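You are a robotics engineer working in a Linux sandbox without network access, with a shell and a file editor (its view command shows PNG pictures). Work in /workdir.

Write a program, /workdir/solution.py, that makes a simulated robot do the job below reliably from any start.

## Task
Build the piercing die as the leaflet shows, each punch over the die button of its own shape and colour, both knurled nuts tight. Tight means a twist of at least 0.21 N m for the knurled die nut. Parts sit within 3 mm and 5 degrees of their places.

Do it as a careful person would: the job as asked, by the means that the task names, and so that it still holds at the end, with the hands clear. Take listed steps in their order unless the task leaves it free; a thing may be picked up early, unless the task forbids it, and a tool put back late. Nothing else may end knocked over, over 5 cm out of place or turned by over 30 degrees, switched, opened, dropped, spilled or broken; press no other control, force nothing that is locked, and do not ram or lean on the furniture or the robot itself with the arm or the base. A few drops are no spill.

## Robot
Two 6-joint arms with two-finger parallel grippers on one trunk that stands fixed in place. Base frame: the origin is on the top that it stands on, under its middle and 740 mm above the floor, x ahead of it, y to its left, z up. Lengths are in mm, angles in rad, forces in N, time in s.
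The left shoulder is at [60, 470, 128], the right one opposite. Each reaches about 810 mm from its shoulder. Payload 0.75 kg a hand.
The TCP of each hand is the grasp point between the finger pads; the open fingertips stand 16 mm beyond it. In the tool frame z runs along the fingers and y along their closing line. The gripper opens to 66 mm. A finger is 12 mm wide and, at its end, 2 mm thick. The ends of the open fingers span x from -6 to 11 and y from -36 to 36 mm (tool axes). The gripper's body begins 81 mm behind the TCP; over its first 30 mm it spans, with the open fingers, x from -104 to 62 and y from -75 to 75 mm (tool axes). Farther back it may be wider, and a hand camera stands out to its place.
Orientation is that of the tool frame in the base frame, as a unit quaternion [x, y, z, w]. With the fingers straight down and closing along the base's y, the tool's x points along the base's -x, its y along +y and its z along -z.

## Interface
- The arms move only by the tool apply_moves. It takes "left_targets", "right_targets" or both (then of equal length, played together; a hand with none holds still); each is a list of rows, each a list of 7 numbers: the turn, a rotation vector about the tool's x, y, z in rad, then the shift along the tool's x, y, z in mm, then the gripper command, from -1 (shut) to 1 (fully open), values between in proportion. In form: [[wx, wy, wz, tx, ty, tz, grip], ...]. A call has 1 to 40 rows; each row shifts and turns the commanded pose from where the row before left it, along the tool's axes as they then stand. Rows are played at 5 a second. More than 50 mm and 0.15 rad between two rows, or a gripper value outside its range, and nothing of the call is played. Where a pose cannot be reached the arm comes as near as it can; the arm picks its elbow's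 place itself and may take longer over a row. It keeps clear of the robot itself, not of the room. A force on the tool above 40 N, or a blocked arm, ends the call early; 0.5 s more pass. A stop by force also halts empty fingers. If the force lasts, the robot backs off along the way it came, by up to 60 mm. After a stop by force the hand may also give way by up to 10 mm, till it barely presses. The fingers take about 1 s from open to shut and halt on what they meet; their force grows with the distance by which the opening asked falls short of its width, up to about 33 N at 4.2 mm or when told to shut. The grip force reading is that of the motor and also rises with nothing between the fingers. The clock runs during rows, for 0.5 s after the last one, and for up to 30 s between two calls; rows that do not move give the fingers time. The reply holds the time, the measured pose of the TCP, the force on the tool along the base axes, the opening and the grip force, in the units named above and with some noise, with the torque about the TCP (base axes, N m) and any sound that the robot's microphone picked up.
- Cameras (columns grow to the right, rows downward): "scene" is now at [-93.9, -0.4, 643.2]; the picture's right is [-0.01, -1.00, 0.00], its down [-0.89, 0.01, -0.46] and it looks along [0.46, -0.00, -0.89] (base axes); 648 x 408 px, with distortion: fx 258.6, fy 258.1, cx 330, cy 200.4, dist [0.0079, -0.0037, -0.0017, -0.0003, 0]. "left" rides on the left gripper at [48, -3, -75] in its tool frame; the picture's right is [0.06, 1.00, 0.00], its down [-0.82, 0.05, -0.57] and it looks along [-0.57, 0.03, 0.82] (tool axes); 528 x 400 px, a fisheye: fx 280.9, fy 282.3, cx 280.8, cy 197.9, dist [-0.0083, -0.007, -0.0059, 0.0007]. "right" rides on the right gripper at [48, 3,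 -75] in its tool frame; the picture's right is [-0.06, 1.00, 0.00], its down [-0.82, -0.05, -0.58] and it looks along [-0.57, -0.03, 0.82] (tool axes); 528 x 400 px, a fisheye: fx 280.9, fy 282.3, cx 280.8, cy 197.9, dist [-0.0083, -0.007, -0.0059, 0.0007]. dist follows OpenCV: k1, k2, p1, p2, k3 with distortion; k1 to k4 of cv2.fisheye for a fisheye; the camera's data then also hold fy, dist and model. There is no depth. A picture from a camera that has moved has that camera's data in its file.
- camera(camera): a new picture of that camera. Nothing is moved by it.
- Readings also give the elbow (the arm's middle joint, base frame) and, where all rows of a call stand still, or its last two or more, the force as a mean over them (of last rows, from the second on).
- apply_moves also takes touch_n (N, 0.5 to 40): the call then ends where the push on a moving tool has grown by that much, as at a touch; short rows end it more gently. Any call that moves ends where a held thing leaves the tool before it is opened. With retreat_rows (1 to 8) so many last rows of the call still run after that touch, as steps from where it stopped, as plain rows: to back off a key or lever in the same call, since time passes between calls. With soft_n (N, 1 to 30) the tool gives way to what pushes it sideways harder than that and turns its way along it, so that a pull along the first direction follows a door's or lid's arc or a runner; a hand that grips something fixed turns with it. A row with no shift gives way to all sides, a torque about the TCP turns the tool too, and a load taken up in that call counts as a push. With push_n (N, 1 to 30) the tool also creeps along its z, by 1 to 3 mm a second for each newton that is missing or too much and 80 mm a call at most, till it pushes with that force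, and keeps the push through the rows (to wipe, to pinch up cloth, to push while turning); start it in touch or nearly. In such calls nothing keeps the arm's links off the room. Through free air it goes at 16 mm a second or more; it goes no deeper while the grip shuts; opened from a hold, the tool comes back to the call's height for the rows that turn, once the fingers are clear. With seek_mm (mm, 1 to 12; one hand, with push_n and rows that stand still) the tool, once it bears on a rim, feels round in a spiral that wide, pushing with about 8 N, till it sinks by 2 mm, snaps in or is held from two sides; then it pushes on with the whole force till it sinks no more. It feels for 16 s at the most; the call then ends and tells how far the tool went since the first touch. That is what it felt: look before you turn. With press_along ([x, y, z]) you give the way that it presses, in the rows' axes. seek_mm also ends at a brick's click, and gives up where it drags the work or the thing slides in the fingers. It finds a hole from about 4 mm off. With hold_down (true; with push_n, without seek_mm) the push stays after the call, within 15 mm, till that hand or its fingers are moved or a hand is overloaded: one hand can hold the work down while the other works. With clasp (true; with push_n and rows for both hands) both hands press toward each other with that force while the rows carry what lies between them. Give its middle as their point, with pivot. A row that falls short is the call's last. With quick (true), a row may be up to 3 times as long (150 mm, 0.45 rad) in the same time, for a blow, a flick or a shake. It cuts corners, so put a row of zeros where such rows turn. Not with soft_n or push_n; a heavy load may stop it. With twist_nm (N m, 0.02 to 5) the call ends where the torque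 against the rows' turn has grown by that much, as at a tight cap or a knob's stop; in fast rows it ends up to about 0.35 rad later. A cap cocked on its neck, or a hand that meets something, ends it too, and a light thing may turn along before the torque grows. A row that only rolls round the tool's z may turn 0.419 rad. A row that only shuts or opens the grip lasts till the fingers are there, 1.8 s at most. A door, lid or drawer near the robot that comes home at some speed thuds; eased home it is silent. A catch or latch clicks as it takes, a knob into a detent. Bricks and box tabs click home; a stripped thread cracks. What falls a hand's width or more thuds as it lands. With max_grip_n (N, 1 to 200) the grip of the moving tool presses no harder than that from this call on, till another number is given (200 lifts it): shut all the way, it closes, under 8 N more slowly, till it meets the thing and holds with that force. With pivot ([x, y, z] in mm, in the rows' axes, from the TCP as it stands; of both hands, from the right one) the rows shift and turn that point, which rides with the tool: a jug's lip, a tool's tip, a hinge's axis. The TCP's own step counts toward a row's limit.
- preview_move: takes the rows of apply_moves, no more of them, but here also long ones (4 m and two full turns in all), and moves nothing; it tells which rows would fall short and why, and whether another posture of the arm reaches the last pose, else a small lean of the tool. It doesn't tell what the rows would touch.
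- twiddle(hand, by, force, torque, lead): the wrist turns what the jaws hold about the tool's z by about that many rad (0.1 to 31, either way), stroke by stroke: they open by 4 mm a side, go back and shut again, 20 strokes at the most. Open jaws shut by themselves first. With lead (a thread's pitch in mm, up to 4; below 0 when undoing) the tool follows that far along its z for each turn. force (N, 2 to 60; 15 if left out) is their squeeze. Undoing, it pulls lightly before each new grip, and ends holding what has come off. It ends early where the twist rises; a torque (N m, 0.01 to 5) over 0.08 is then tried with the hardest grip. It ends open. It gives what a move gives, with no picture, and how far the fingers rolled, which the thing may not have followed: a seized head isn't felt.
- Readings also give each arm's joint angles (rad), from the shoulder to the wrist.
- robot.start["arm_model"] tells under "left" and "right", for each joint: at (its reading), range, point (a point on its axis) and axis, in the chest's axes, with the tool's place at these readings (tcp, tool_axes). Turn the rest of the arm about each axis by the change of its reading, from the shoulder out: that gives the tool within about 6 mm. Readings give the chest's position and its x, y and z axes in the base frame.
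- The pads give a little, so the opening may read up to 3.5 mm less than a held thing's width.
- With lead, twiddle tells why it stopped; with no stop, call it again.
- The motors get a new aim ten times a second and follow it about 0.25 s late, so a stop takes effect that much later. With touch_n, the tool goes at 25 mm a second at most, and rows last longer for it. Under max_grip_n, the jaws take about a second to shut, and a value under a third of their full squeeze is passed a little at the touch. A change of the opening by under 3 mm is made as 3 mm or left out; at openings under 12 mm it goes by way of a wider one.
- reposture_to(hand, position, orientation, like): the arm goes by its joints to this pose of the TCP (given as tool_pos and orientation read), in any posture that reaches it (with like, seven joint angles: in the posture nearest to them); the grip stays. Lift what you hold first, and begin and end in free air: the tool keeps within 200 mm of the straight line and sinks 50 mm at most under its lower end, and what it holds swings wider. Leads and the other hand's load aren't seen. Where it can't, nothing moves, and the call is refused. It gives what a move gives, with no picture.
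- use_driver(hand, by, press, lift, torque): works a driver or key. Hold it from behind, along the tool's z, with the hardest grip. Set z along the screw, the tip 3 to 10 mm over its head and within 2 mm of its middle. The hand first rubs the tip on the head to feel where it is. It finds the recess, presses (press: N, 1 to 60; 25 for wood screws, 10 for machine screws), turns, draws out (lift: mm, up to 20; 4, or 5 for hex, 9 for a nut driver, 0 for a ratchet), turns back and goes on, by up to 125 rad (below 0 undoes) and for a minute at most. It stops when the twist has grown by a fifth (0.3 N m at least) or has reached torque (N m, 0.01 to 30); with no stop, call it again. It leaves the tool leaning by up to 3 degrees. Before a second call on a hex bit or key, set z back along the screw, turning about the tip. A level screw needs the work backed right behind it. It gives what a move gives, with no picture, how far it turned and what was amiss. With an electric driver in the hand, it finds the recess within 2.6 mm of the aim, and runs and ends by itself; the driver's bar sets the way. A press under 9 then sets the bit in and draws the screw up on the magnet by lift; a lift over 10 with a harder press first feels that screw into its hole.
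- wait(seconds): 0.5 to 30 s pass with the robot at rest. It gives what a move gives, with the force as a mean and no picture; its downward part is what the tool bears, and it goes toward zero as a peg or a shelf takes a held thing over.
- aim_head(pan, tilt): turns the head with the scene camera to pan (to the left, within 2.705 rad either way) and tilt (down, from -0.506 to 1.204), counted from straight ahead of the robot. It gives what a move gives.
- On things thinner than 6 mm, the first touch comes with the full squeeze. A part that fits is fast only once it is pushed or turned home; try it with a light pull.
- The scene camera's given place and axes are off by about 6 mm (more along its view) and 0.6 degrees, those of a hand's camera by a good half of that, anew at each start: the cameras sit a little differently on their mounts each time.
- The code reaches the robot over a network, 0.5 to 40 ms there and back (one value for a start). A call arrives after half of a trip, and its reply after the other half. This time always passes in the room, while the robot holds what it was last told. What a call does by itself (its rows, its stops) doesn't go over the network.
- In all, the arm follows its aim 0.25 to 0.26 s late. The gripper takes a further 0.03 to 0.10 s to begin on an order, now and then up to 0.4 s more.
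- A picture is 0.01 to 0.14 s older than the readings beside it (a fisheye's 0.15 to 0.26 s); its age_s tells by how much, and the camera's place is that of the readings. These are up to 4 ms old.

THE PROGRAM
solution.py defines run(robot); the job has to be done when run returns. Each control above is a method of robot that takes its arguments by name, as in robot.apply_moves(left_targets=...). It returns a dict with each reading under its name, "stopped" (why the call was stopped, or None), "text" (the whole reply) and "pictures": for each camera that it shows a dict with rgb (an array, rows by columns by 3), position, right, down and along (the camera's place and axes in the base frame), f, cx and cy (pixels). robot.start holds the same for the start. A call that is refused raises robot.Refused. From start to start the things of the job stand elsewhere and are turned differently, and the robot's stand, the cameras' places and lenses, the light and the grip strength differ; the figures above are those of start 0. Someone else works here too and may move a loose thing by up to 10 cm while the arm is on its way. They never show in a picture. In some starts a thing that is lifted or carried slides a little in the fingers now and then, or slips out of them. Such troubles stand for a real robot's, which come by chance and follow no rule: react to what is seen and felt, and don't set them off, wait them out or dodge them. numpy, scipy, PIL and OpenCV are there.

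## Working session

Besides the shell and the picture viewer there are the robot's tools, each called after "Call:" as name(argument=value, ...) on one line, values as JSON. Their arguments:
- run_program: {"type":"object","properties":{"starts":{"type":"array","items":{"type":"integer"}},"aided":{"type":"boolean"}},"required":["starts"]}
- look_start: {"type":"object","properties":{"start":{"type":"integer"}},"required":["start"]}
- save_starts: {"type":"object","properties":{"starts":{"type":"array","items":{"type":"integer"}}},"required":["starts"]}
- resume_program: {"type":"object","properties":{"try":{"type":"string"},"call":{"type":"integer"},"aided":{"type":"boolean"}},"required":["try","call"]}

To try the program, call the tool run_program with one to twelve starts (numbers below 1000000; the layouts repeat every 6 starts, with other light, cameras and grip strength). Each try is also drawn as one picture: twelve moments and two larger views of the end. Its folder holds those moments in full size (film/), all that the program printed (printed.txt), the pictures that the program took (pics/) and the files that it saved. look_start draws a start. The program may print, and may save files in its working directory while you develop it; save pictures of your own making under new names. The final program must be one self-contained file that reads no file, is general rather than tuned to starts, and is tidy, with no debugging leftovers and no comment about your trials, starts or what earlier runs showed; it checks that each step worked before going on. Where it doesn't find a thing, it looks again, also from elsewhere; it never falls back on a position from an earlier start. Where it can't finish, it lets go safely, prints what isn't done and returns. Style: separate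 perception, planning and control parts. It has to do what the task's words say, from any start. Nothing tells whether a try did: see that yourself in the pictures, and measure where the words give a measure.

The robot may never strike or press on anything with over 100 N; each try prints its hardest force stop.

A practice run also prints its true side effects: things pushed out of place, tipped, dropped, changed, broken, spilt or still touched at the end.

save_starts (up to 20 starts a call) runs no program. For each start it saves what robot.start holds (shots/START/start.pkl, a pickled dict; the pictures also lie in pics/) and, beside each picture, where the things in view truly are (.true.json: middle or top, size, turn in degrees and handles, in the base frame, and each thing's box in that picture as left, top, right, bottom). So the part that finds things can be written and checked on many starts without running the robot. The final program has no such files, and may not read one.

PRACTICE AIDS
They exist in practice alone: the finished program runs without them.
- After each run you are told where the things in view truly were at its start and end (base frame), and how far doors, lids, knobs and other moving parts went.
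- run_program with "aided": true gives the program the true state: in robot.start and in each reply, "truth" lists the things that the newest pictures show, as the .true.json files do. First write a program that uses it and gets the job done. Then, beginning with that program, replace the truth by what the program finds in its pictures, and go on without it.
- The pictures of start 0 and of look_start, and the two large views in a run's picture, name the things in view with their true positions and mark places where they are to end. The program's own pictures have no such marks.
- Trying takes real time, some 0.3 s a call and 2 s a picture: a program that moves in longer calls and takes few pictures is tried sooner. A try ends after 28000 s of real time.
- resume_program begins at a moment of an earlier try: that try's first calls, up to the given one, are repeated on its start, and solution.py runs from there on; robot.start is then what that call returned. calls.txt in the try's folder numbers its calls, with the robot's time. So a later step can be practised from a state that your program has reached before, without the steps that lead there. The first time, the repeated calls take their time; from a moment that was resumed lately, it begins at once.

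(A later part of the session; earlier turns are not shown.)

Call:
run_program(starts=[72,73,74,75,76,77,78,79,80,81,82,83])

```text
start 72: the program ran to its end; ended at 2313 s after 1988 calls; force stops 1, the hardest at 40 N; side effects: none; picture: runs/055_start72/film.png
truly, at the start (base frame, mm): die pillar middle [70.0, -305.0, 56.0], turned 90.0 degrees; die pillar middle [70.0, -267.0, 56.0], turned 90.0 degrees; round die button middle [134.0, -205.0, 10.0], turned 123.0 degrees; diamond die button middle [208.0, -89.0, 10.0], turned 66.0 degrees; cross die button middle [173.0, -305.0, 10.0], turned 85.0 degrees; bronze stripper middle [289.0, -172.0, 5.0], turned 91.0 degrees; pillar spring middle [338.0, 41.0, 23.0], turned 91.0 degrees; pillar spring middle [279.0, 132.0, 23.0], turned 81.0 degrees; punch plate middle [198.0, 310.0, 23.0], turned 90.0 degrees; round piercing punch middle [70.0, -185.0, 30.0], turned 90.0 degrees; diamond piercing punch middle [70.0, -143.0, 30.0], turned 90.0 degrees; cross piercing punch middle [70.0, -227.0, 30.0], turned 90.0 degrees; top shoe middle [55.0, 223.0, 17.0], turned 61.0 degrees; knurled die nut middle [268.0, 208.0, 10.0], turned -95.0 degrees; knurled die nut middle [286.0, 266.0, 10.0], turned -121.0 degrees
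truly, at the end (base frame, mm): die pillar middle [140.0, -35.0, 55.0], turned 75.0 degrees; die pillar middle [141.0, 135.0, 55.0], turned -44.0 degrees; bronze stripper middle [140.0, 50.0, 40.0], turned 90.0 degrees; pillar spring middle [140.0, -35.0, 45.0], turned 60.0 degrees; pillar spring middle [141.0, 135.0, 45.0], turned 63.0 degrees; punch plate middle [140.0, 51.0, 90.0], turned 90.0 degrees; top shoe middle [140.0, 51.0, 105.0], turned 89.0 degrees; knurled die nut middle [140.0, -7.0, 110.0], turned -134.0 degrees; knurled die nut middle [141.0, 109.0, 110.0], turned -157.0 degrees
The die is built and both nuts are tight.

start 73: the program ran to its end; ended at 2361 s after 1930 calls; force stops 0; side effects: none; picture: runs/055_start73/film.png
truly, at the start (base frame, mm): die pillar middle [70.0, -305.0, 56.0], turned 90.0 degrees; die pillar middle [70.0, -267.0, 56.0], turned 90.0 degrees; round die button middle [179.0, -224.0, 10.0], turned 52.0 degrees; diamond die button middle [145.0, -102.0, 10.0], turned 89.0 degrees; cross die button middle [160.0, -306.0, 10.0], turned 62.0 degrees; bronze stripper middle [275.0, -155.0, 5.0], turned 86.0 degrees; pillar spring middle [163.0, -159.0, 23.0], turned 69.0 degrees; pillar spring middle [248.0, 83.0, 23.0], turned 55.0 degrees; punch plate middle [167.0, 314.0, 23.0], turned 89.0 degrees; round piercing punch middle [70.0, -185.0, 30.0], turned 90.0 degrees; diamond piercing punch middle [70.0, -143.0, 30.0], turned 90.0 degrees; cross piercing punch middle [70.0, -227.0, 30.0], turned 90.0 degrees; top shoe middle [70.0, 223.0, 17.0], turned 67.0 degrees; knurled die nut middle [262.0, 244.0, 10.0], turned -105.0 degrees; knurled die nut middle [332.0, 200.0, 10.0],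 turned -89.0 degrees
truly, at the end (base frame, mm): die pillar middle [140.0, -35.0, 55.0], turned 120.0 degrees; die pillar middle [141.0, 135.0, 55.0], turned -74.0 degrees; bronze stripper middle [140.0, 50.0, 40.0], turned 90.0 degrees; pillar spring middle [140.0, -35.0, 45.0], turned 83.0 degrees; pillar spring middle [141.0, 135.0, 45.0], turned 39.0 degrees; punch plate middle [140.0, 51.0, 90.0], turned 89.0 degrees; top shoe middle [140.0, 51.0, 105.0], turned 89.0 degrees; knurled die nut middle [141.0, 109.0, 110.0], turned -138.0 degrees; knurled die nut middle [140.0, -7.0, 110.0], turned -147.0 degrees
Setback: the diamond button has slipped out of the fingers.
Setback: the diamond button cannot be taken to its place from where it lay.
Setback: the punch plate has slid too far in the fingers.
The die is built and both nuts are tight.

start 74: the program ran to its end; ended at 2511 s after 2140 calls; force stops 0; side effects: none; picture: runs/055_start74/film.png
truly, at the start (base frame, mm): die pillar middle [230.0, 355.0, 56.0], turned -90.0 degrees; die pillar middle [230.0, 317.0, 56.0], turned -90.0 degrees; round die button middle [163.0, 139.0, 10.0], turned -96.0 degrees; diamond die button middle [177.0, 193.0, 10.0], turned -79.0 degrees; cross die button middle [18.0, 322.0, 10.0], turned -57.0 degrees; bronze stripper middle [75.0, 268.0, 5.0], turned -95.0 degrees; pillar spring middle [69.0, 114.0, 23.0], turned -97.0 degrees; pillar spring middle [18.0, 115.0, 23.0], turned -87.0 degrees; punch plate middle [126.0, -244.0, 23.0], turned -78.0 degrees; round piercing punch middle [230.0, 235.0, 30.0], turned -90.0 degrees; diamond piercing punch middle [230.0, 193.0, 30.0], turned -90.0 degrees; cross piercing punch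 middle [230.0, 277.0, 30.0], turned -90.0 degrees; top shoe middle [277.0, -192.0, 17.0], turned -112.0 degrees; knurled die nut middle [-20.0, -106.0, 10.0], turned 52.0 degrees; knurled die nut middle [48.0, -305.0, 10.0], turned 84.0 degrees; screw carton middle [545.0, 460.0, 30.0], turned -85.0 degrees
truly, at the end (base frame, mm): die pillar middle [159.0, -86.0, 55.0], turned -136.0 degrees; die pillar middle [161.0, 84.0, 55.0], turned -84.0 degrees; bronze stripper middle [160.0, 0.0, 40.0], turned -90.0 degrees; pillar spring middle [160.0, 85.0, 45.0], turned -127.0 degrees; pillar spring middle [160.0, -85.0, 45.0], turned -73.0 degrees; punch plate middle [160.0, -1.0, 90.0], turned -91.0 degrees; top shoe middle [160.0, -1.0, 105.0], turned -91.0 degrees; knurled die nut middle [161.0, 57.0, 110.0], turned -30.0 degrees; knurled die nut middle [159.0, -59.0, 110.0], turned 93.0 degrees; screw carton middle [545.0, 460.0, 30.0], turned -85.0 degrees; leaflet middle [485.0, 66.0, 133.0], turned -96.0 degrees
The die is built and both nuts are tight.

start 75: the program ran to its end; ended at 2279 s after 1989 calls; force stops 0; side effects: none; picture: runs/055_start75/film.png
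truly, at the start (base frame, mm): die pillar middle [230.0, 355.0, 56.0], turned -90.0 degrees; die pillar middle [230.0, 317.0, 56.0], turned -90.0 degrees; round die button middle [58.0, 159.0, 10.0], turned -92.0 degrees; diamond die button middle [170.0, 209.0, 10.0], turned -110.0 degrees; cross die button middle [183.0, 268.0, 10.0], turned -85.0 degrees; bronze stripper middle [-21.0, 260.0, 5.0], turned -89.0 degrees; pillar spring middle [104.0, 166.0, 23.0], turned -75.0 degrees; pillar spring middle [71.0, 78.0, 23.0], turned -91.0 degrees; punch plate middle [147.0, -282.0, 23.0], turned -89.0 degrees; round piercing punch middle [230.0, 235.0, 30.0], turned -90.0 degrees; diamond piercing punch middle [230.0, 193.0, 30.0], turned -90.0 degrees; cross piercing punch middle [230.0, 277.0, 30.0], turned -90.0 degrees; top shoe middle [277.0, -211.0, 17.0], turned -76.0 degrees; knurled die nut middle [45.0, -101.0, 10.0], turned 76.0 degrees; knurled die nut middle [62.0, -266.0, 10.0], turned 110.0 degrees; screw carton middle [545.0, 460.0, 30.0], turned -85.0 degrees
truly, at the end (base frame, mm): die pillar middle [160.0, 85.0, 55.0], turned -75.0 degrees; die pillar middle [159.0, -85.0, 55.0], turned 76.0 degrees; bronze stripper middle [160.0, 0.0, 40.0], turned -90.0 degrees; pillar spring middle [160.0, 85.0, 45.0], turned -74.0 degrees; pillar spring middle [160.0, -85.0, 45.0], turned -90.0 degrees; punch plate middle [160.0, 0.0, 90.0], turned -91.0 degrees; top shoe middle [160.0, -1.0, 105.0], turned -91.0 degrees; knurled die nut middle [161.0, 58.0, 110.0], turned -61.0 degrees; knurled die nut middle [159.0, -58.0, 110.0], turned 94.0 degrees; screw carton middle [545.0, 460.0, 30.0], turned -85.0 degrees; leaflet middle [474.0, 19.0,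 133.0], turned -86.0 degrees
The die is built and both nuts are tight.

start 76: the program ran to its end; ended at 2384 s after 1949 calls; force stops 0; side effects: none; picture: runs/055_start76/film.png
truly, at the start (base frame, mm): die pillar middle [230.0, 405.0, 56.0], turned -90.0 degrees; die pillar middle [230.0, 367.0, 56.0], turned -90.0 degrees; round die button middle [176.0, 248.0, 10.0], turned -72.0 degrees; diamond die button middle [164.0, 198.0, 10.0], turned -67.0 degrees; cross die button middle [145.0, 313.0, 10.0], turned -93.0 degrees; bronze stripper middle [29.0, 299.0, 5.0], turned -118.0 degrees; pillar spring middle [51.0, 151.0, 23.0], turned -59.0 degrees; pillar spring middle [-8.0, 120.0, 23.0], turned -60.0 degrees; punch plate middle [113.0, -222.0, 23.0], turned -80.0 degrees; round piercing punch middle [230.0, 285.0, 30.0], turned -90.0 degrees; diamond piercing punch middle [230.0, 243.0, 30.0], turned -90.0 degrees; cross piercing punch middle [230.0, 327.0, 30.0], turned -90.0 degrees; top shoe middle [229.0, -262.0, 17.0], turned -80.0 degrees; knurled die nut middle [-7.0, -90.0, 10.0], turned 103.0 degrees; knurled die nut middle [-26.0, -172.0, 10.0], turned 68.0 degrees; leaflet middle [461.0, 158.0, 133.0], turned -100.0 degrees
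truly, at the end (base frame, mm): die pillar middle [160.0, 135.0, 55.0], turned -106.0 degrees; die pillar middle [160.0, -35.0, 55.0], turned 97.0 degrees; bronze stripper middle [160.0, 50.0, 40.0], turned -90.0 degrees; pillar spring middle [160.0, -35.0, 45.0], turned -45.0 degrees; pillar spring middle [161.0, 135.0, 45.0], turned 112.0 degrees; punch plate middle [160.0, 50.0, 90.0], turned -91.0 degrees; top shoe middle [160.0, 49.0, 105.0], turned 89.0 degrees; knurled die nut middle [161.0, 108.0, 110.0], turned 0.0 degrees; knurled die nut middle [159.0, -8.0, 110.0], turned 31.0 degrees; leaflet middle [461.0, 158.0, 133.0], turned -100.0 degrees; screw carton middle [545.0, 510.0, 30.0], turned -85.0 degrees
Setback: the round button has slipped out of the fingers.
Setback: the nut has slipped out of the fingers.
The die is built and both nuts are tight.

start 77: the program ran to its end; ended at 2433 s after 2027 calls; force stops 0; side effects: none; picture: runs/055_start77/film.png
truly, at the start (base frame, mm): die pillar middle [230.0, 305.0, 56.0], turned -90.0 degrees; die pillar middle [230.0, 267.0, 56.0], turned -90.0 degrees; round die button middle [130.0, 223.0, 10.0], turned -88.0 degrees; diamond die button middle [165.0, 110.0, 10.0], turned -118.0 degrees; cross die button middle [172.0, 165.0, 10.0], turned -122.0 degrees; bronze stripper middle [34.0, 195.0, 5.0], turned -76.0 degrees; pillar spring middle [77.0, 63.0, 23.0], turned -88.0 degrees; pillar spring middle [44.0, -78.0, 23.0], turned -71.0 degrees; punch plate middle [147.0, -305.0, 23.0], turned -75.0 degrees; round piercing punch middle [230.0, 185.0, 30.0], turned -90.0 degrees; diamond piercing punch middle [230.0, 143.0, 30.0], turned -90.0 degrees; cross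 piercing punch middle [230.0, 227.0, 30.0], turned -90.0 degrees; top shoe middle [270.0, -260.0, 17.0], turned -104.0 degrees; knurled die nut middle [24.0, -179.0, 10.0], turned 85.0 degrees; knurled die nut middle [29.0, -316.0, 10.0], turned 109.0 degrees; leaflet middle [472.0, -13.0, 133.0], turned -85.0 degrees
truly, at the end (base frame, mm): die pillar middle [159.0, -135.0, 55.0], turned -118.0 degrees; die pillar middle [161.0, 35.0, 55.0], turned -90.0 degrees; bronze stripper middle [160.0, -50.0, 40.0], turned -90.0 degrees; pillar spring middle [161.0, 35.0, 45.0], turned -163.0 degrees; pillar spring middle [159.0, -135.0, 45.0], turned -69.0 degrees; punch plate middle [160.0, -50.0, 90.0], turned -91.0 degrees; top shoe middle [160.0, -51.0, 105.0], turned -91.0 degrees; knurled die nut middle [159.0, -108.0, 110.0], turned 70.0 degrees; knurled die nut middle [161.0, 8.0, 110.0], turned 158.0 degrees; screw carton middle [545.0, 410.0, 30.0], turned -85.0 degrees; leaflet middle [472.0, -13.0, 133.0], turned -85.0 degrees
Setback: the diamond button is not where it was.
Setback: the cross button has slipped out of the fingers.
The die is built and both nuts are tight.

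start 78: the program ran to its end; ended at 2205 s after 1896 calls; force stops 0; side effects: none; picture: runs/055_start78/film.png
truly, at the start (base frame, mm): die pillar middle [70.0, -305.0, 56.0], turned 90.0 degrees; die pillar middle [70.0, -267.0, 56.0], turned 90.0 degrees; round die button middle [134.0, -205.0, 10.0], turned 123.0 degrees; diamond die button middle [208.0, -89.0, 10.0], turned 66.0 degrees; cross die button middle [173.0, -305.0, 10.0], turned 85.0 degrees; bronze stripper middle [289.0, -172.0, 5.0], turned 91.0 degrees; pillar spring middle [338.0, 41.0, 23.0], turned 91.0 degrees; pillar spring middle [279.0, 132.0, 23.0], turned 81.0 degrees; punch plate middle [198.0, 310.0, 23.0], turned 90.0 degrees; round piercing punch middle [70.0, -185.0, 30.0], turned 90.0 degrees; diamond piercing punch middle [70.0, -143.0, 30.0], turned 90.0 degrees; cross piercing punch middle [70.0, -227.0, 30.0], turned 90.0 degrees; top shoe middle [55.0, 223.0, 17.0], turned 61.0 degrees; knurled die nut middle [268.0, 208.0, 10.0], turned -95.0 degrees; knurled die nut middle [286.0, 266.0, 10.0], turned -121.0 degrees
truly, at the end (base frame, mm): die pillar middle [140.0, 135.0, 55.0], turned -135.0 degrees; die pillar middle [140.0, -35.0, 55.0], turned 75.0 degrees; bronze stripper middle [140.0, 50.0, 40.0], turned 90.0 degrees; pillar spring middle [140.0, -35.0, 45.0], turned 60.0 degrees; pillar spring middle [140.0, 136.0, 45.0], turned 61.0 degrees; punch plate middle [141.0, 50.0, 90.0], turned 90.0 degrees; top shoe middle [141.0, 50.0, 105.0], turned 90.0 degrees; knurled die nut middle [140.0, 108.0, 110.0], turned -125.0 degrees; knurled die nut middle [141.0, -8.0, 110.0], turned -176.0 degrees
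The die is built and both nuts are tight.

start 79: the program ran to its end; ended at 2202 s after 1870 calls; force stops 2, the hardest at 40 N; side effects: none; picture: runs/055_start79/film.png
truly, at the start (base frame, mm): die pillar middle [70.0, -305.0, 56.0], turned 90.0 degrees; die pillar middle [70.0, -267.0, 56.0], turned 90.0 degrees; round die button middle [179.0, -224.0, 10.0], turned 52.0 degrees; diamond die button middle [145.0, -102.0, 10.0], turned 89.0 degrees; cross die button middle [160.0, -306.0, 10.0], turned 62.0 degrees; bronze stripper middle [275.0, -155.0, 5.0], turned 86.0 degrees; pillar spring middle [163.0, -159.0, 23.0], turned 69.0 degrees; pillar spring middle [249.0, 83.0, 23.0], turned 55.0 degrees; punch plate middle [167.0, 314.0, 23.0], turned 89.0 degrees; round piercing punch middle [70.0, -185.0, 30.0], turned 90.0 degrees; diamond piercing punch middle [70.0, -143.0, 30.0], turned 90.0 degrees; cross piercing punch middle [70.0, -227.0, 30.0], turned 90.0 degrees; top shoe middle [70.0, 223.0, 17.0], turned 67.0 degrees; knurled die nut middle [262.0, 244.0, 10.0], turned -105.0 degrees; knurled die nut middle [332.0, 199.0, 10.0], turned -89.0 degrees
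truly, at the end (base frame, mm): die pillar middle [140.0, -35.0, 55.0], turned 121.0 degrees; die pillar middle [140.0, 135.0, 55.0], turned -75.0 degrees; bronze stripper middle [140.0, 50.0, 40.0], turned 90.0 degrees; pillar spring middle [140.0, -35.0, 45.0], turned 83.0 degrees; pillar spring middle [140.0, 135.0, 45.0], turned 39.0 degrees; punch plate middle [140.0, 50.0, 90.0], turned 90.0 degrees; top shoe middle [140.0, 50.0, 105.0], turned 89.0 degrees; knurled die nut middle [141.0, 108.0, 110.0], turned -145.0 degrees; knurled die nut middle [140.0, -8.0, 110.0], turned -161.0 degrees
Setback: the cross button has slipped out of the fingers.
Setback: the stripper has slipped out of the fingers.
The die is built and both nuts are tight.

start 80: the program ran to its end; ended at 2215 s after 1854 calls; force stops 0; side effects: none; picture: runs/055_start80/film.png
truly, at the start (base frame, mm): die pillar middle [230.0, 355.0, 56.0], turned -90.0 degrees; die pillar middle [230.0, 317.0, 56.0], turned -90.0 degrees; round die button middle [163.0, 139.0, 10.0], turned -96.0 degrees; diamond die button middle [177.0, 193.0, 10.0], turned -79.0 degrees; cross die button middle [18.0, 322.0, 10.0], turned -57.0 degrees; bronze stripper middle [75.0, 268.0, 5.0], turned -95.0 degrees; pillar spring middle [69.0, 114.0, 23.0], turned -97.0 degrees; pillar spring middle [18.0, 115.0, 23.0], turned -87.0 degrees; punch plate middle [126.0, -244.0, 23.0], turned -78.0 degrees; round piercing punch middle [230.0, 235.0, 30.0], turned -90.0 degrees; diamond piercing punch middle [230.0, 193.0, 30.0], turned -90.0 degrees; cross piercing punch middle [230.0, 277.0, 30.0], turned -90.0 degrees; top shoe middle [277.0, -192.0, 17.0], turned -112.0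 degrees; knurled die nut middle [-20.0, -106.0, 10.0], turned 52.0 degrees; knurled die nut middle [48.0, -305.0, 10.0], turned 84.0 degrees; leaflet middle [485.0, 66.0, 133.0], turned -96.0 degrees
truly, at the end (base frame, mm): die pillar middle [161.0, 85.0, 55.0], turned -76.0 degrees; die pillar middle [159.0, -85.0, 55.0], turned 93.0 degrees; bronze stripper middle [160.0, 0.0, 40.0], turned -90.0 degrees; pillar spring middle [161.0, 85.0, 45.0], turned -148.0 degrees; pillar spring middle [159.0, -85.0, 45.0], turned -59.0 degrees; punch plate middle [160.0, -1.0, 90.0], turned -91.0 degrees; top shoe middle [160.0, -1.0, 105.0], turned -91.0 degrees; knurled die nut middle [161.0, 57.0, 110.0], turned -68.0 degrees; knurled die nut middle [159.0, -59.0, 110.0], turned -56.0 degrees; screw carton middle [545.0, 460.0, 30.0], turned -85.0 degrees; leaflet middle [485.0, 66.0, 133.0], turned -96.0 degrees
The die is built and both nuts are tight.

start 81: the program ran to its end; ended at 3608 s after 1919 calls; force stops 0; side effects: pd nut on the floor; picture: runs/055_start81/film.png
truly, at the start (base frame, mm): die pillar middle [230.0, 355.0, 56.0], turned -90.0 degrees; die pillar middle [230.0, 317.0, 56.0], turned -90.0 degrees; round die button middle [58.0, 159.0, 10.0], turned -92.0 degrees; diamond die button middle [170.0, 209.0, 10.0], turned -110.0 degrees; cross die button middle [183.0, 268.0, 10.0], turned -85.0 degrees; bronze stripper middle [-21.0, 260.0, 5.0], turned -89.0 degrees; pillar spring middle [104.0, 166.0, 23.0], turned -75.0 degrees; pillar spring middle [71.0, 78.0, 23.0], turned -91.0 degrees; punch plate middle [147.0, -282.0, 23.0], turned -89.0 degrees; round piercing punch middle [230.0, 235.0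, 30.0], turned -90.0 degrees; diamond piercing punch middle [230.0, 193.0, 30.0], turned -90.0 degrees; cross piercing punch middle [230.0, 277.0, 30.0], turned -90.0 degrees; top shoe middle [277.0, -211.0, 17.0], turned -76.0 degrees; knurled die nut middle [45.0, -101.0, 10.0], turned 76.0 degrees; knurled die nut middle [62.0, -266.0, 10.0], turned 110.0 degrees; leaflet middle [474.0, 19.0, 133.0], turned -86.0 degrees
truly, at the end (base frame, mm): die pillar middle [160.0, 85.0, 55.0], turned -75.0 degrees; die pillar middle [160.0, -85.0, 55.0], turned 75.0 degrees; bronze stripper middle [160.0, 0.0, 40.0], turned -90.0 degrees; pillar spring middle [160.0, 85.0, 45.0], turned -74.0 degrees; pillar spring middle [160.0, -86.0, 45.0], turned -90.0 degrees; punch plate middle [160.0, 0.0, 90.0], turned -90.0 degrees; top shoe middle [160.0, 0.0, 106.0], turned -90.0 degrees; knurled die nut middle [160.0, -58.0, 118.0], turned -4.0 degrees; screw carton middle [545.0, 460.0, 30.0], turned -85.0 degrees; leaflet middle [474.0, 19.0, 133.0], turned -86.0 degrees
Setback: the diamond button is not where it was.
Setback: the nut is not between the fingers.
Setback: the nut is nowhere to be seen.
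Setback: the nut is not where it was.
Setback: the nut cannot be taken to its place from where it lay.
Setback: the nut cannot be taken to its place from where it lay.
Setback: the nut cannot be taken to its place from where it lay.
Setback: the nut cannot be taken to its place from where it lay.
Setback: the nut cannot be taken to its place from where it lay.
Setback: the nut cannot be taken to its place from where it lay.
Setback: the nut cannot be taken to its place from where it lay.
Giving up: the nut cannot be taken to its place from where it lay.
Not done: fitting the nut, tightening the nuts.

start 82: the program ran to its end; ended at 2472 s after 2016 calls; force stops 1, the hardest at 40 N; side effects: none; picture: runs/055_start82/film.png
truly, at the start (base frame, mm): die pillar middle [230.0, 405.0, 56.0], turned -90.0 degrees; die pillar middle [230.0, 367.0, 56.0], turned -90.0 degrees; round die button middle [176.0, 248.0, 10.0], turned -72.0 degrees; diamond die button middle [164.0, 198.0, 10.0], turned -67.0 degrees; cross die button middle [145.0, 313.0, 10.0], turned -93.0 degrees; bronze stripper middle [29.0, 299.0, 5.0], turned -118.0 degrees; pillar spring middle [51.0, 151.0, 23.0], turned -59.0 degrees; pillar spring middle [-8.0, 120.0, 23.0], turned -60.0 degrees; punch plate middle [113.0, -222.0, 23.0], turned -80.0 degrees; round piercing punch middle [230.0, 285.0, 30.0], turned -90.0 degrees; diamond piercing punch middle [230.0, 243.0, 30.0], turned -90.0 degrees; cross piercing punch middle [230.0, 327.0, 30.0], turned -90.0 degrees; top shoe middle [229.0, -262.0, 17.0], turned -80.0 degrees; knurled die nut middle [-7.0, -90.0, 10.0], turned 103.0 degrees; knurled die nut middle [-26.0, -172.0, 10.0], turned 68.0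 degrees; screw carton middle [545.0, 510.0, 30.0], turned -85.0 degrees
truly, at the end (base frame, mm): die pillar middle [160.0, 135.0, 55.0], turned -108.0 degrees; die pillar middle [160.0, -35.0, 55.0], turned 106.0 degrees; bronze stripper middle [160.0, 50.0, 40.0], turned -90.0 degrees; pillar spring middle [160.0, 136.0, 45.0], turned -61.0 degrees; pillar spring middle [160.0, -35.0, 45.0], turned 17.0 degrees; punch plate middle [160.0, 51.0, 90.0], turned -90.0 degrees; top shoe middle [160.0, 51.0, 105.0], turned -90.0 degrees; knurled die nut middle [160.0, 109.0, 110.0], turned 116.0 degrees; knurled die nut middle [160.0, -7.0, 110.0], turned 39.0 degrees; leaflet middle [461.0, 158.0, 133.0], turned -100.0 degrees; screw carton middle [545.0, 510.0, 30.0], turned -85.0 degrees
Setback: the diamond button has slid too far in the fingers.
Setback: the stripper has slid too far in the fingers.
Setback: the spring is not where it was.
The die is built and both nuts are tight.

start 83: the program ran to its end; ended at 2299 s after 1960 calls; force stops 3, the hardest at 40 N; side effects: none; picture: runs/055_start83/film.png
truly, at the start (base frame, mm): die pillar middle [230.0, 305.0, 56.0], turned -90.0 degrees; die pillar middle [230.0, 267.0, 56.0], turned -90.0 degrees; round die button middle [130.0, 223.0, 10.0], turned -88.0 degrees; diamond die button middle [165.0, 109.0, 10.0], turned -118.0 degrees; cross die button middle [172.0, 165.0, 10.0], turned -122.0 degrees; bronze stripper middle [34.0, 195.0, 5.0], turned -76.0 degrees; pillar spring middle [77.0, 63.0, 23.0], turned -88.0 degrees; pillar spring middle [44.0, -78.0, 23.0], turned -71.0 degrees; punch plate middle [147.0, -305.0, 23.0], turned -75.0 degrees; round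 piercing punch middle [230.0, 185.0, 30.0], turned -90.0 degrees; diamond piercing punch middle [230.0, 143.0, 30.0], turned -90.0 degrees; cross piercing punch middle [230.0, 227.0, 30.0], turned -90.0 degrees; top shoe middle [270.0, -261.0, 17.0], turned -104.0 degrees; knurled die nut middle [24.0, -179.0, 10.0], turned 85.0 degrees; knurled die nut middle [29.0, -316.0, 10.0], turned 109.0 degrees; leaflet middle [472.0, -13.0, 133.0], turned -85.0 degrees
truly, at the end (base frame, mm): die pillar middle [161.0, 35.0, 55.0], turned -75.0 degrees; die pillar middle [160.0, -135.0, 55.0], turned 89.0 degrees; bronze stripper middle [160.0, -50.0, 40.0], turned -90.0 degrees; pillar spring middle [161.0, 35.0, 45.0], turned -164.0 degrees; pillar spring middle [160.0, -135.0, 45.0], turned 33.0 degrees; punch plate middle [160.0, -50.0, 90.0], turned -91.0 degrees; top shoe middle [160.0, -50.0, 105.0], turned -91.0 degrees; knurled die nut middle [161.0, 8.0, 110.0], turned -36.0 degrees; knurled die nut middle [159.0, -107.0, 110.0], turned -67.0 degrees; screw carton middle [545.0, 410.0, 30.0], turned -85.0 degrees; leaflet middle [472.0, -13.0, 133.0], turned -85.0 degrees
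The die is built and both nuts are tight.
```

```bash
cd /workdir; cmp solution.py /tmp/solution_055.py && echo same; ls runs/055_start81/pics | grep png | awk -F_ '$1>1100 && $1<1420' | sort -n | tr '\n' ' '; echo; head -3 runs/055_start81/calls.txt | cut -c1-300
```

```text
same
1108_right.png 1113_right.png 1118_right.png 1121_right.png 1125_right.png 1132_right.png 1136_right.png 1141_right.png 1183_right.png 1185_right.png 1189_right.png 1196_right.png 1200_right.png 1205_right.png 1239_left.png 1261_scene.png 1264_scene.png 1267_left.png 1270_left.png 1273_left.png 1278_left.png 1281_left.png 1284_left.png 1290_left.png 1295_right.png 1298_right.png 1303_right.png 1308_left.png 1311_left.png 1315_left.png 1320_right.png 1325_left.png 1330_right.png 1335_left.png 1341_right.png 1344_right.png 1347_right.png 1350_right.png 1353_scene.png 1356_left.png 1359_left.png 1362_left.png 1367_left.png 1370_left.png 1373_left.png 1379_left.png 1384_right.png 1387_right.png 1392_right.png 1397_left.png 1400_left.png 1403_left.png 1409_right.png 1414_left.png 1419_right.png 
1 0.1 s preview_move
2 2.6 s apply_moves
3 2.6 s preview_move
```

View /workdir/runs/055_start81/film.png

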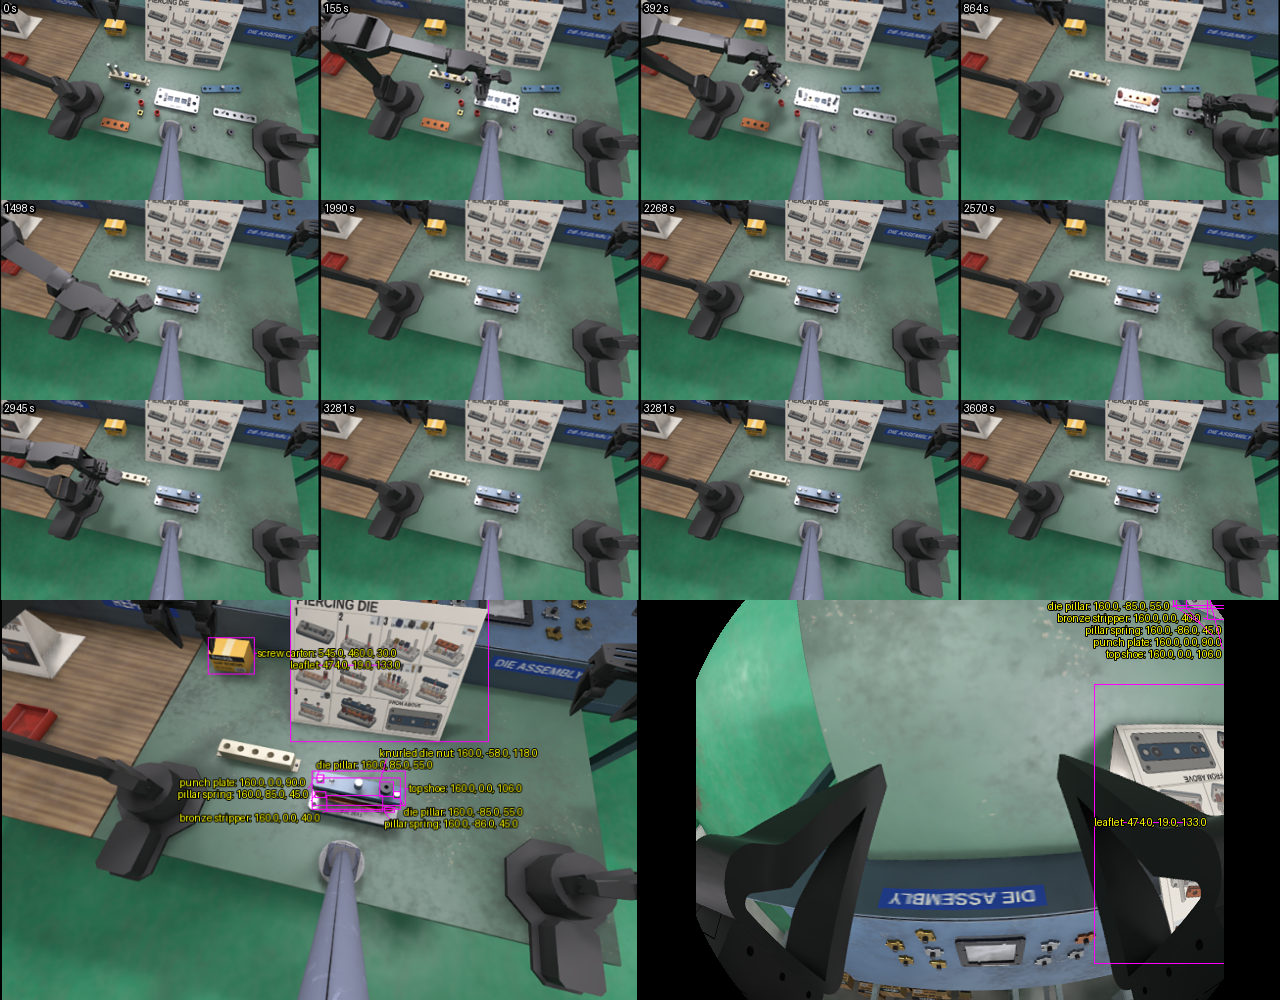

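```bash
cd /workdir && sed -n '1225,1266p' runs/055_start81/calls.txt | cut -c1-200 | tr '\n' ';'; python3 - <<'E'
import cv2,numpy as np,json
ims=[]
for n in ['1205_right','1239_left','1261_scene','1267_left']:
    p='/workdir/runs/055_start81/pics/'+n
    im=cv2.resize(cv2.imread(p+'.png'),(640,480));cv2.putText(im,n,(5,18),0,.6,(0,255,255),2);ims.append(im);print(n,json.load(open(p+'.json')))
cv2.imwrite('/tmp/n81.png',np.vstack([np.hstack(ims[:2]),np.hstack(ims[2:])]))
E
ls runs/055_start81/pics | grep -E "^12[0-6]" | tr '\n' ' '; ls runs/055_start81/film
```

```text
1225 1490.8 s preview_move;1226 1498.0 s apply_moves;1227 1498.0 s camera;1228 1507.6 s preview_move;1229 1514.8 s apply_moves;1230 1514.9 s preview_move;1231 1520.6 s apply_moves;1232 1520.6 s camera;1233 1529.7 s preview_move;1234 1532.9 s apply_moves;1235 1532.9 s camera;1236 1539.9 s preview_move;1237 1544.3 s apply_moves;1238 1544.4 s preview_move;1239 1550.4 s apply_moves;1240 1550.4 s camera;1241 1556.7 s preview_move;1242 1562.1 s apply_moves;1243 1562.2 s preview_move;1244 1565.7 s apply_moves;1245 1565.7 s camera;1246 1571.4 s preview_move;1247 1576.6 s apply_moves;1248 1576.6 s camera;1249 1581.6 s preview_move;1250 1585.5 s apply_moves;1251 1585.5 s camera;1252 1588.5 s preview_move;1253 1591.7 s apply_moves;1254 1591.8 s preview_move;1255 1598.9 s apply_moves;1256 1598.9 s camera;1257 1605.6 s preview_move;1258 1612.7 s apply_moves;1259 1612.8 s preview_move;1260 1621.0 s apply_moves;1261 1621.0 s camera;1262 1629.1 s preview_move;1263 1637.2 s apply_moves;1264 1637.3 s preview_move;1265 1642.9 s apply_moves;1266 1642.9 s camera;1205_right {'position': [142.0, 97.9, 208.5], 'right': [0.9204, 0.3903, -0.0197], 'down': [0.3309, -0.7514, 0.571], 'along': [0.208, -0.5322, -0.8207], 'f': 280.9,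 'cx': 280.8, 'cy': 197.9, 'fy': 282.3, 'dist': [-0.0083, -0.007, -0.0059, 0.0007], 'model': 'fisheye', 'age_s': 0.197}
1239_left {'position': [147.9, 98.7, 234.0], 'right': [0.9677, 0.252, -0.0073], 'down': [0.2079, -0.7812, 0.5886], 'along': [0.1427, -0.5711, -0.8084], 'f': 280.9, 'cx': 280.8, 'cy': 197.9, 'fy': 282.3, 'dist': [-0.0083, -0.007, -0.0059, 0.0007], 'model': 'fisheye', 'age_s': 0.189}
1261_scene {'position': [-103.4, 13.1, 636.7], 'right': [0.2243, -0.9745, 0.0], 'down': [-0.9083, -0.2091, -0.3624], 'along': [0.3531, 0.0813, -0.932], 'f': 275.2, 'cx': 330.0, 'cy': 200.4, 'fy': 274.7, 'dist': [0.0079, -0.0037, -0.0017, -0.0003, 0], 'model': 'radial', 'age_s': 0.024}
1267_left {'position': [113.3, 98.6, 308.0], 'right': [0.7121, 0.702, -0.0135], 'down': [0.5783, -0.5755, 0.5782], 'along': [0.3982, -0.4196, -0.8157], 'f': 280.9, 'cx': 280.8, 'cy': 197.9, 'fy': 282.3, 'dist': [-0.0083, -0.007, -0.0059, 0.0007], 'model': 'fisheye', 'age_s': 0.193}
1200_right.json 1200_right.png 1205_right.json 1205_right.png 1239_left.json 1239_left.png 1261_scene.json 1261_scene.png 1264_scene.json 1264_scene.png 1267_left.json 1267_left.png 00_0s.png
01_155s.png
02_392s.png
03_864s.png
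04_1498s.png
05_1990s.png
06_2268s.png
07_2570s.png
08_2945s.png
09_3281s.png
10_3281s.png
11_3608s.png
```

View /tmp/n81.png

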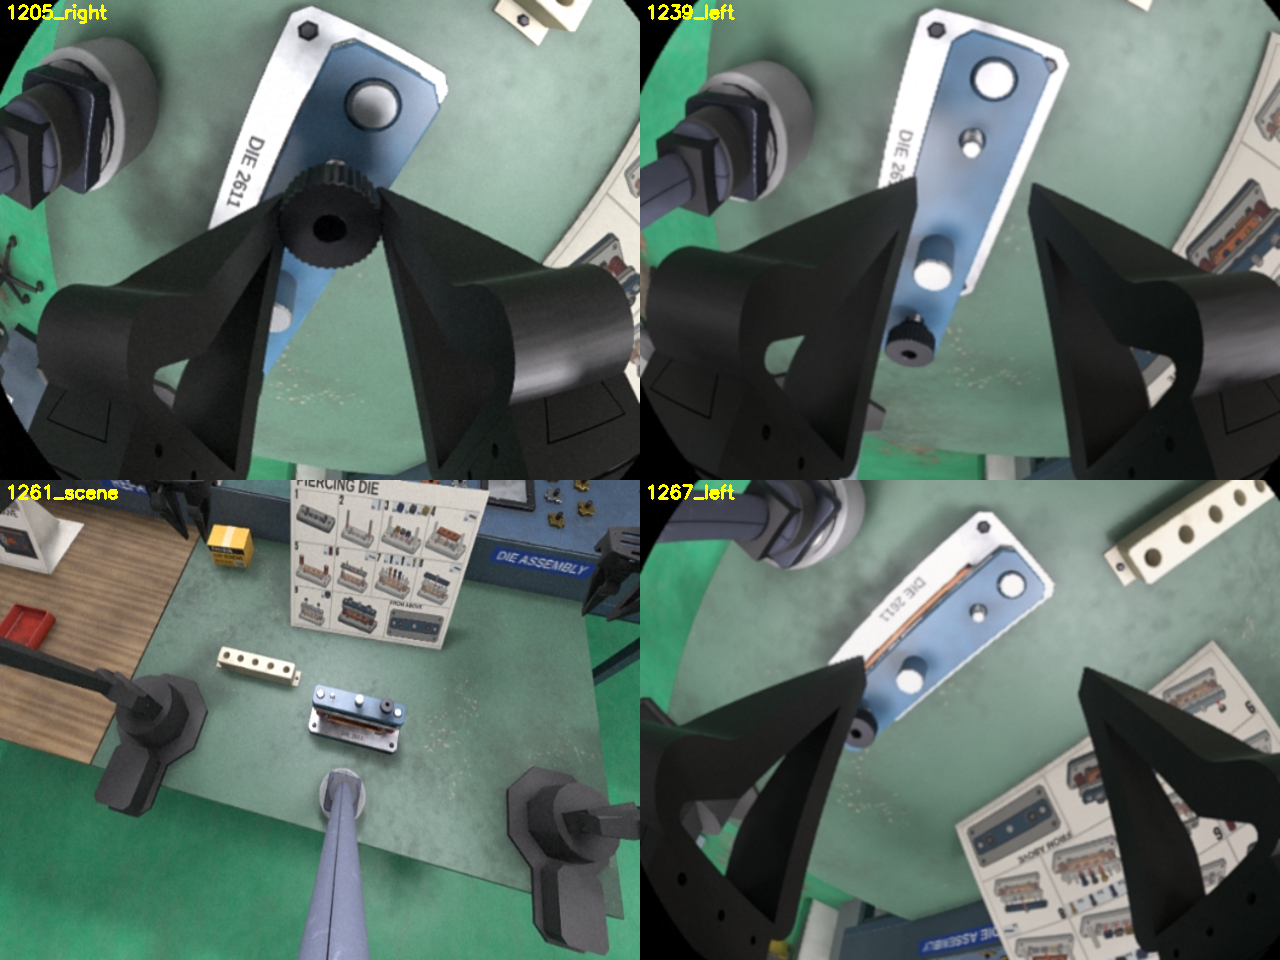

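```bash
cd /workdir && python3 - <<'E'
import os,re
for run in ['055_start81','055_start75']:
    calls=[l.split() for l in open(f'runs/{run}/calls.txt')]
    cams=[int(c[0]) for c in calls if c[3]=='camera']
    pics=sorted((int(p.split('_')[0]),p) for p in os.listdir(f'runs/{run}/pics') if p.endswith('png'))[3:]
    print(run,len(cams),len(pics))
    m=dict(zip(cams,pics))
    if run.endswith('81'):
        a=[c for c in cams if m[c][0]==1183][0];b=[c for c in cams if m[c][0]==1261][0]
        print(' '.join(f'[{c[0]} {m[int(c[0])][1]}]' if c[3]=='camera' else 'P' if c[3]=='preview_move' else f'{float(c[1])-float(p[1]):.1f}' for p,c in zip(calls[a-2:b],calls[a-1:b])))
        a=[c for c in cams if m[c][0]==1108][0];b=[c for c in cams if m[c][0]==1183][0]
        print(' '.join(f'[{c[0]} {m[int(c[0])][1]}]' if c[3]=='camera' else 'P' if c[3]=='preview_move' else f'{float(c[1])-float(p[1]):.1f}' for p,c in zip(calls[a-2:b],calls[a-1:b])))
E
cat src/50_control.py
```

```text
055_start81 313 313
[1122 1183_right.png] 2.4 [1124 1185_right.png] 1.0 0.9 2.4 [1128 1189_right.png] 1.0 0.9 0.9 1.0 0.8 1.5 [1135 1196_right.png] 2.0 P 6.6 [1139 1200_right.png] 3.0 0.9 1.0 0.9 [1144 1205_right.png] 1.0 1.1 0.9 0.9 0.8 1.0 0.7 0.9 1.0 0.9 0.9 0.9 1.0 0.9 0.7 1.0 0.9 0.9 0.9 1.0 0.9 0.9 4.2 0.7 0.7 1.4 1.9 2.1 P 5.6 P 5.4 [1177 1239_left.png] 1.9 0.9 1.0 2.3 P P 0.7 4.3 1.0 0.9 0.9 1.0 0.9 0.7 1.7 1.6 0.7 1.9 1.9 P 5.8 [1199 1261_scene.png]
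[1049 1108_right.png] 1.0 1.4 1.9 1.9 [1054 1113_right.png] P P 4.5 1.3 [1059 1118_right.png] 2.2 [1061 1121_right.png] 1.0 0.9 2.3 [1065 1125_right.png] 1.0 0.9 0.9 1.0 0.7 1.3 [1072 1132_right.png] 2.1 P 5.2 [1076 1136_right.png] 2.3 1.0 0.9 0.9 [1081 1141_right.png] 1.0 1.0 0.9 0.9 0.7 1.0 0.9 0.9 0.7 1.0 0.9 0.9 1.0 0.9 0.9 0.9 1.0 0.9 0.9 1.0 0.9 0.9 0.9 0.8 0.9 0.9 1.0 0.9 1.1 4.1 P 3.1 0.7 1.4 2.1 1.9 P P 5.3 1.2 [1122 1183_right.png]
055_start75 147 147

# ================================================================== control

SUBSETS = np.array(list(product((False, True), repeat=6)))
STIFFNESS = np.array([150, 250, 300, 100, 100, 15])  # N m per rad


class Arm:
    """One arm with its gripper and its camera; its moves make up for sag and friction."""

    def __init__(self, robot, side):
        self.robot, self.side = robot, side
        self.kinematics = Kinematics(robot.start, side)
        self.calibration = Calibration(self.kinematics)
        self.friction = Friction()
        self.opening = OPEN_GAP
        self.load = self.held = self.partner = None
        self._read(robot.start)
        self._set_aim(self.joints)
        self.mount = invert(self.command) @ View.stated_pose(robot.start['pictures'][side])

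    def _read(self, reply):
        side = self.side
        self.reply = reply
        self.reading = frame(quaternion_rotation(reply[side + '_orientation']), reply[side + '_tool_pos'])
        self.joints = self.kinematics.reconcile(self.reading, np.array(reply[side + '_joint angles'])[JOINTS])
        self.gap = reply[side + '_finger_gap']
        self.carry_load()

    def carry_load(self):
        if self.load:
            self.load.pose = self.pose @ self.held

    def _set_aim(self, joints):
        self.aim, self.command = joints, self.kinematics.pose(joints)

    @property
    def pose(self):
        return self.calibration.pose(self.joints)

    def _rows(self, aims, stride=45.0, swing=0.14):
        rows, command = [], self.command
        for aim in aims:
            for step in between(command, self.kinematics.pose(aim), stride, swing):
                twist = np.round(to_twist(invert(command) @ step), 9)
                rows.append([*twist[3:].tolist(), *twist[:3].tolist(), 2 * self.opening / OPEN_GAP - 1])
                command = step
        return rows

    def _play(self, aims, **options):
        """Send the joints through some aims; returns why the robot stopped early, if it did."""
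        rows, stop = self._rows(aims), None
        self._set_aim(aims[-1])
        while rows and not stop:
            try:
                self._read(self.robot.apply_moves(**{self.side + '_targets': rows[:40]}, **options))
                stop = self.reply['stopped'] or ('out of reach' if 'short by' in self.reply['text'] else None)
            except self.robot.Refused as refusal:
                stop = str(refusal)
            rows = rows[40:]
        if stop:
            trace('lost aim', tell(self.reply))  #dev
            self.rebase(self._eased())
            self.partner.rebase(self.partner.aim)
        if self.load and not self.holds(self.load.kind.width):
            raise self.drop_load().lose('has slipped out of the fingers')
        return stop

    def drop_load(self):
        """Count the hand as empty; returns what it held."""
        thing, self.load, self.calibration.payload = self.load, None, 0.0
        return thing

    def rebase(self, aim):
        """Agree anew on the command after the robot has changed it by itself, as a stop does for both arms."""
        self._set_aim(aim)
        try:
            self._read(self.robot.reposture_to(
                hand=self.side, position=self.command[:3, 3].tolist(), like=self.reply[self.side + '_joint angles'],
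                orientation=rotation_quaternion(self.command[:3, :3])))
            trace('rebase', tell(self.reply), show(invert(self.command) @ self.reading))  #dev
        except self.robot.Refused:
            self._set_aim(self.joints)

    def _postures(self, poses):
        postures = [self.joints]
        for pose in poses:
            postures.append(self.calibration.solve(pose, postures[-1]))
            if postures[-1] is None:
                raise Setback('a pose is out of reach')
        return postures[1:]

    def can_follow(self, poses, margin=0.0):
        """Ask the robot whether it would get through these poses, with a margin to itself at the last."""
        last = poses[-1]
        towards = [(post - last[:3, 3]) * (1, 1, 0) for post in (self.kinematics.points[0], np.zeros(3))]
        probes = [shift(*(margin * (way / np.linalg.norm(way) - UP))) @ last for way in towards] if margin else []
        try:
            postures = self._postures(poses + probes)
            sampled = postures[len(poses) - 1::-(len(poses) // 36 + 1)][::-1] + postures[len(poses):]
            rows = self._rows(sampled, 1000, 3)
            return 'every row is in reach' in self.robot.preview_move(**{self.side + '_targets': rows})['text']
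        except (Setback, self.robot.Refused):
            return False

    def _drive(self, postures, restarts=2):
        """Lead the joints through some postures.

        The friction of an outstretched arm can read as a force that stops it in free air; then it goes on more slowly.
        """
        aims, aim, last = [], self.aim, self.joints
        for wanted in postures:
            steps = np.where(np.abs(wanted - last) > 0.0006, wanted - last, 0)
            lead = self.friction.lead(self.calibration.burden(wanted), np.sign(steps))
            aim, last = np.where(steps, wanted + lead, aim), np.where(steps, wanted, last)
            aims.append(aim)
        before = self.joints
        stop = self._play(aims + aims[-1:] * (2 if len(aims) > 1 else 1))
        if not stop:
            stuck = (self.joints - before) * np.sign(steps) < 0.0006 if len(postures) == 1 else np.zeros(6, bool)
            self.friction.learn(self.calibration.burden(self.joints), np.sign(steps), self.aim - self.joints, stuck)
        elif restarts and 'force on the tool' in stop and self.kinematics.stretch(self.pose) > 0.8:
            rest = [self.joints, *postures[np.abs(postures - self.joints).max(1).argmin():]]
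            self._drive([joints for ends in zip(rest, rest[1:]) for joints in np.linspace(*ends, 4)[1:]], restarts - 1)
        else:
            raise Setback(f'the {self.side} arm was stopped: {stop}')

    def follow(self, poses):
        """Go through the poses, starting and ending gently."""
        postures = [self.joints, *self._postures(poses)]
        count = len(poses)
        stations = [0.3, *range(1, count), count - 0.45, count - 0.15, count]
        self._drive([np.array([np.interp(at, range(count + 1), column) for column in zip(*postures)])
                     for at in stations])

    def move(self, target, stride=15.0):
        self.follow(between(self.pose, target, stride))

    def height(self, point):
        return carry(self.pose, point)[2]

    def _motion(self, point):
        return self.calibration.motion(self.joints, frame(position=carry(self.pose, point)))

    def _best_steps(self, target, point, tolerance, subsets, scatter):
        """A step toward target by those joints whose help outweighs their scatter."""
        wanted = self._postures([target])[0] - self.joints
        motion = self._motion(point) / np.array(tolerance)[:, None]
        miss, noise = motion @ wanted, (np.linalg.norm(motion, axis=0) * scatter) ** 2
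        options = []
        for subset in subsets:
            steps = np.zeros(6)
            steps[subset] = np.linalg.lstsq(motion[:, subset], miss, rcond=None)[0]
            options.append((np.sum((miss - motion @ steps) ** 2) + 0.6 * noise[subset].sum(), steps))
        return min(options, key=lambda option: option[0])[1]

    def _step(self, steps):
        worthwhile = np.abs(steps).max() > 0.0006
        if worthwhile:
            self._drive([self.joints + steps])
        return worthwhile

    def settle(self, target, point, tolerance, tries=1):
        """Close in on target; point is the spot, in the tool's frame, that the tolerance is for."""
        for _ in range(tries):
            if not self._step(self._best_steps(target, point, tolerance, SUBSETS, Friction.SCATTER)):
                return

    def _eased(self, shoulder=0.0):
        """The command under which all joints stay put; shoulder is how near that one is to giving way downward."""
        directions = np.where(np.arange(6) == SHOULDER, shoulder, 0)
        return self.joints + self.friction.lead(self.calibration.burden(self.joints), directions)

    def line_up(self, target, point, tolerance, tries):
        """Trim the light joints until the shoulder alone would lower the tool onto target.

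        They move in coarse, uneven steps, so the joints that do the same job take turns.
        """
        subsets, others = SUBSETS[SUBSETS[:, SHOULDER] & ~SUBSETS[:, ELBOW]], np.arange(6) != SHOULDER
        self._play([self._eased(0.6)])
        for count in range(tries):
            scatter = Friction.SCATTER * ((0.45, 0, 1, 1.2, 0.75, 1) if count % 3 == 1 else (1, 0, 1, 0.8, 0.75, 1))
            steps = self._best_steps(target, point, tolerance, subsets, scatter) * others
            trace_arm(self, f'  trim {(steps * 1e3).round()}', target, point)  #dev
            if not self._step(steps):
                break
        self._play([self._eased(0.6)])

    def sink(self, point, height, push):
        """Lower a point in the tool's frame by the shoulder alone; returns False if so many newtons are not enough."""
        lever = -self._motion(point)[2, SHOULDER]
        for _ in range(14):
            left, sliding = self.height(point) - height, self._eased(1)[SHOULDER]
            room = sliding + push * lever / 1000 / STIFFNESS[SHOULDER] - self.aim[SHOULDER]
            if left < 0.7 or room < 0.001:
                break
            aim = self.aim.copy()
            aim[SHOULDER] = max(aim[SHOULDER], sliding - 0.005)
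            aim[SHOULDER] += min(min(left, 2.5) / lever, room)
            if self._play([aim, aim]):
                break
        return self.height(point) - height < 0.7

    def rub(self, point, radius, wiggle):
        """Go once round a circle with the light joints, turning to and fro by wiggle; the push stays as it is."""
        middle, motion = self.aim, self._motion(point)[np.ix_([0, 1, 5], LIGHT_JOINTS)]
        angles = np.linspace(0, 2.5 * np.pi, 16)
        swings = np.zeros((len(angles) + 2, 6))
        swings[1:-1, LIGHT_JOINTS] = np.linalg.solve(
            motion, [radius * np.cos(angles), radius * np.sin(angles), wiggle * np.sin(2.4 * angles)]).T
        bands = self.friction.values[:, 2] * np.sign(np.diff(swings, axis=0))
        self._play([*(middle + swings[1:] + bands), middle])

    def glide(self, target, point, tolerance, stride, push):
        """Go straight up or down to target in short steps; returns False if a push of so many newtons is not enough."""
        def ahead():
            return carry(target, point)[2] - self.height(point)
        sense, stalls, friction = np.sign(ahead()), 0, self.friction.state()
        for _ in range(int(abs(ahead())) + 12):
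            left, force = ahead(), min(push, 4.0 * (stalls - 1))
            if sense * left < 0.8:
                return True
            step = sense * np.clip(abs(left), 2, stride)
            if force > 0:
                self.friction.restore(friction)
                self.press(target, point, -sense * force)
            else:
                self.settle(shift(z=step - left) @ target, point, tolerance)
            trace_arm(self, f'glide {force}', target, point)  #dev
            if sense * (left - ahead()) > max(0.9, 0.25 * abs(step)):
                stalls, friction = 0, self.friction.state()
            elif force >= push:
                break
            else:
                stalls += 1
        self.friction.restore(friction)
        return False

    def _pressing(self, target, point, force):
        """The command that bears straight down on a point in the tool's frame, keeping it over target."""
        level = shift(z=self.height(point) - carry(target, point)[2]) @ target
        levers = self.kinematics.levers(self.joints, point)
        directions = np.sign(levers * force) * (np.abs(levers) > 0.1)
        lead = self.friction.lead(self.calibration.burden(self.joints), directions)
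        return self._postures([level])[0] + lead + levers * force / STIFFNESS

    def press(self, target, point, force):
        aim = self._pressing(target, point, force)
        self._play([(self.aim + aim) / 2, aim, aim, aim])

    def relax(self):
        """Take the strain off the joints without moving them."""
        self._play([self._eased()])

    @property
    def rolled(self):
        """How far the hand is rolled clockwise, seen from behind."""
        return self.kinematics.sense * self.joints[ROLL]

    def roll(self, angle, point, **options):
        """Turn the hand clockwise, seen from behind, round a point in its frame; the push stays as it is.

        Returns why the robot stopped early, if it did.
        """
        angles, centring = np.linspace(0, angle, int(abs(angle) / 0.135) + 2)[1:], LIGHT_JOINTS[:2]
        orbit = np.array([carry(self.pose @ turn(z=part), point) for part in angles]) - carry(self.pose, point)
        swings = np.zeros((len(angles), 6))
        swings[:, centring] = np.linalg.solve(self._motion(point)[:2, centring], -orbit[:, :2].T).T
        swings[:, ROLL] = self.kinematics.sense * angles
        return self._play(self.aim + swings, **options)

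    def roll_room(self, sense):
        """How far the hand can roll clockwise (sense 1) or back (-1), with a margin to the robot itself."""
        inward = -self.pose[:3, 3] * (1, 1, 0)
        start = shift(*(8 * inward / np.linalg.norm(inward))) @ self.pose
        points, poses = hand_points(round(self.gap)), []
        for angle in np.arange(0.15, 2.6 - sense * self.rolled, 0.15):
            if pole_gap(carry(start @ turn(z=sense * angle), points)) < 8:
                break
            poses.append(start @ turn(z=sense * angle))
        while poses and not self.can_follow(poses):
            del poses[-2:]
        return 0.15 * len(poses)

    @property
    def twist(self):
        """The torque, in N m, with which the hand turns clockwise."""
        return float(np.dot(self.reply[self.side + '_wrist_torque'], -self.pose[:3, 2]))

    def grip(self, opening):
        if min(opening, OPEN_GAP) != self.opening:
            self.opening = min(opening, OPEN_GAP)
            self._play([self.aim] * 3)

    def holds(self, width):
        return abs(self.gap + 1 - width) < 3.5

    def picture(self):
        return self.robot.camera(camera=self.side)['pictures'][self.side]

    def view(self, picture=None):
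        tool = self.pose
        return View(picture or self.picture(), tool @ self.mount, [Body(finger_shape(round(self.gap)), tool)])
```

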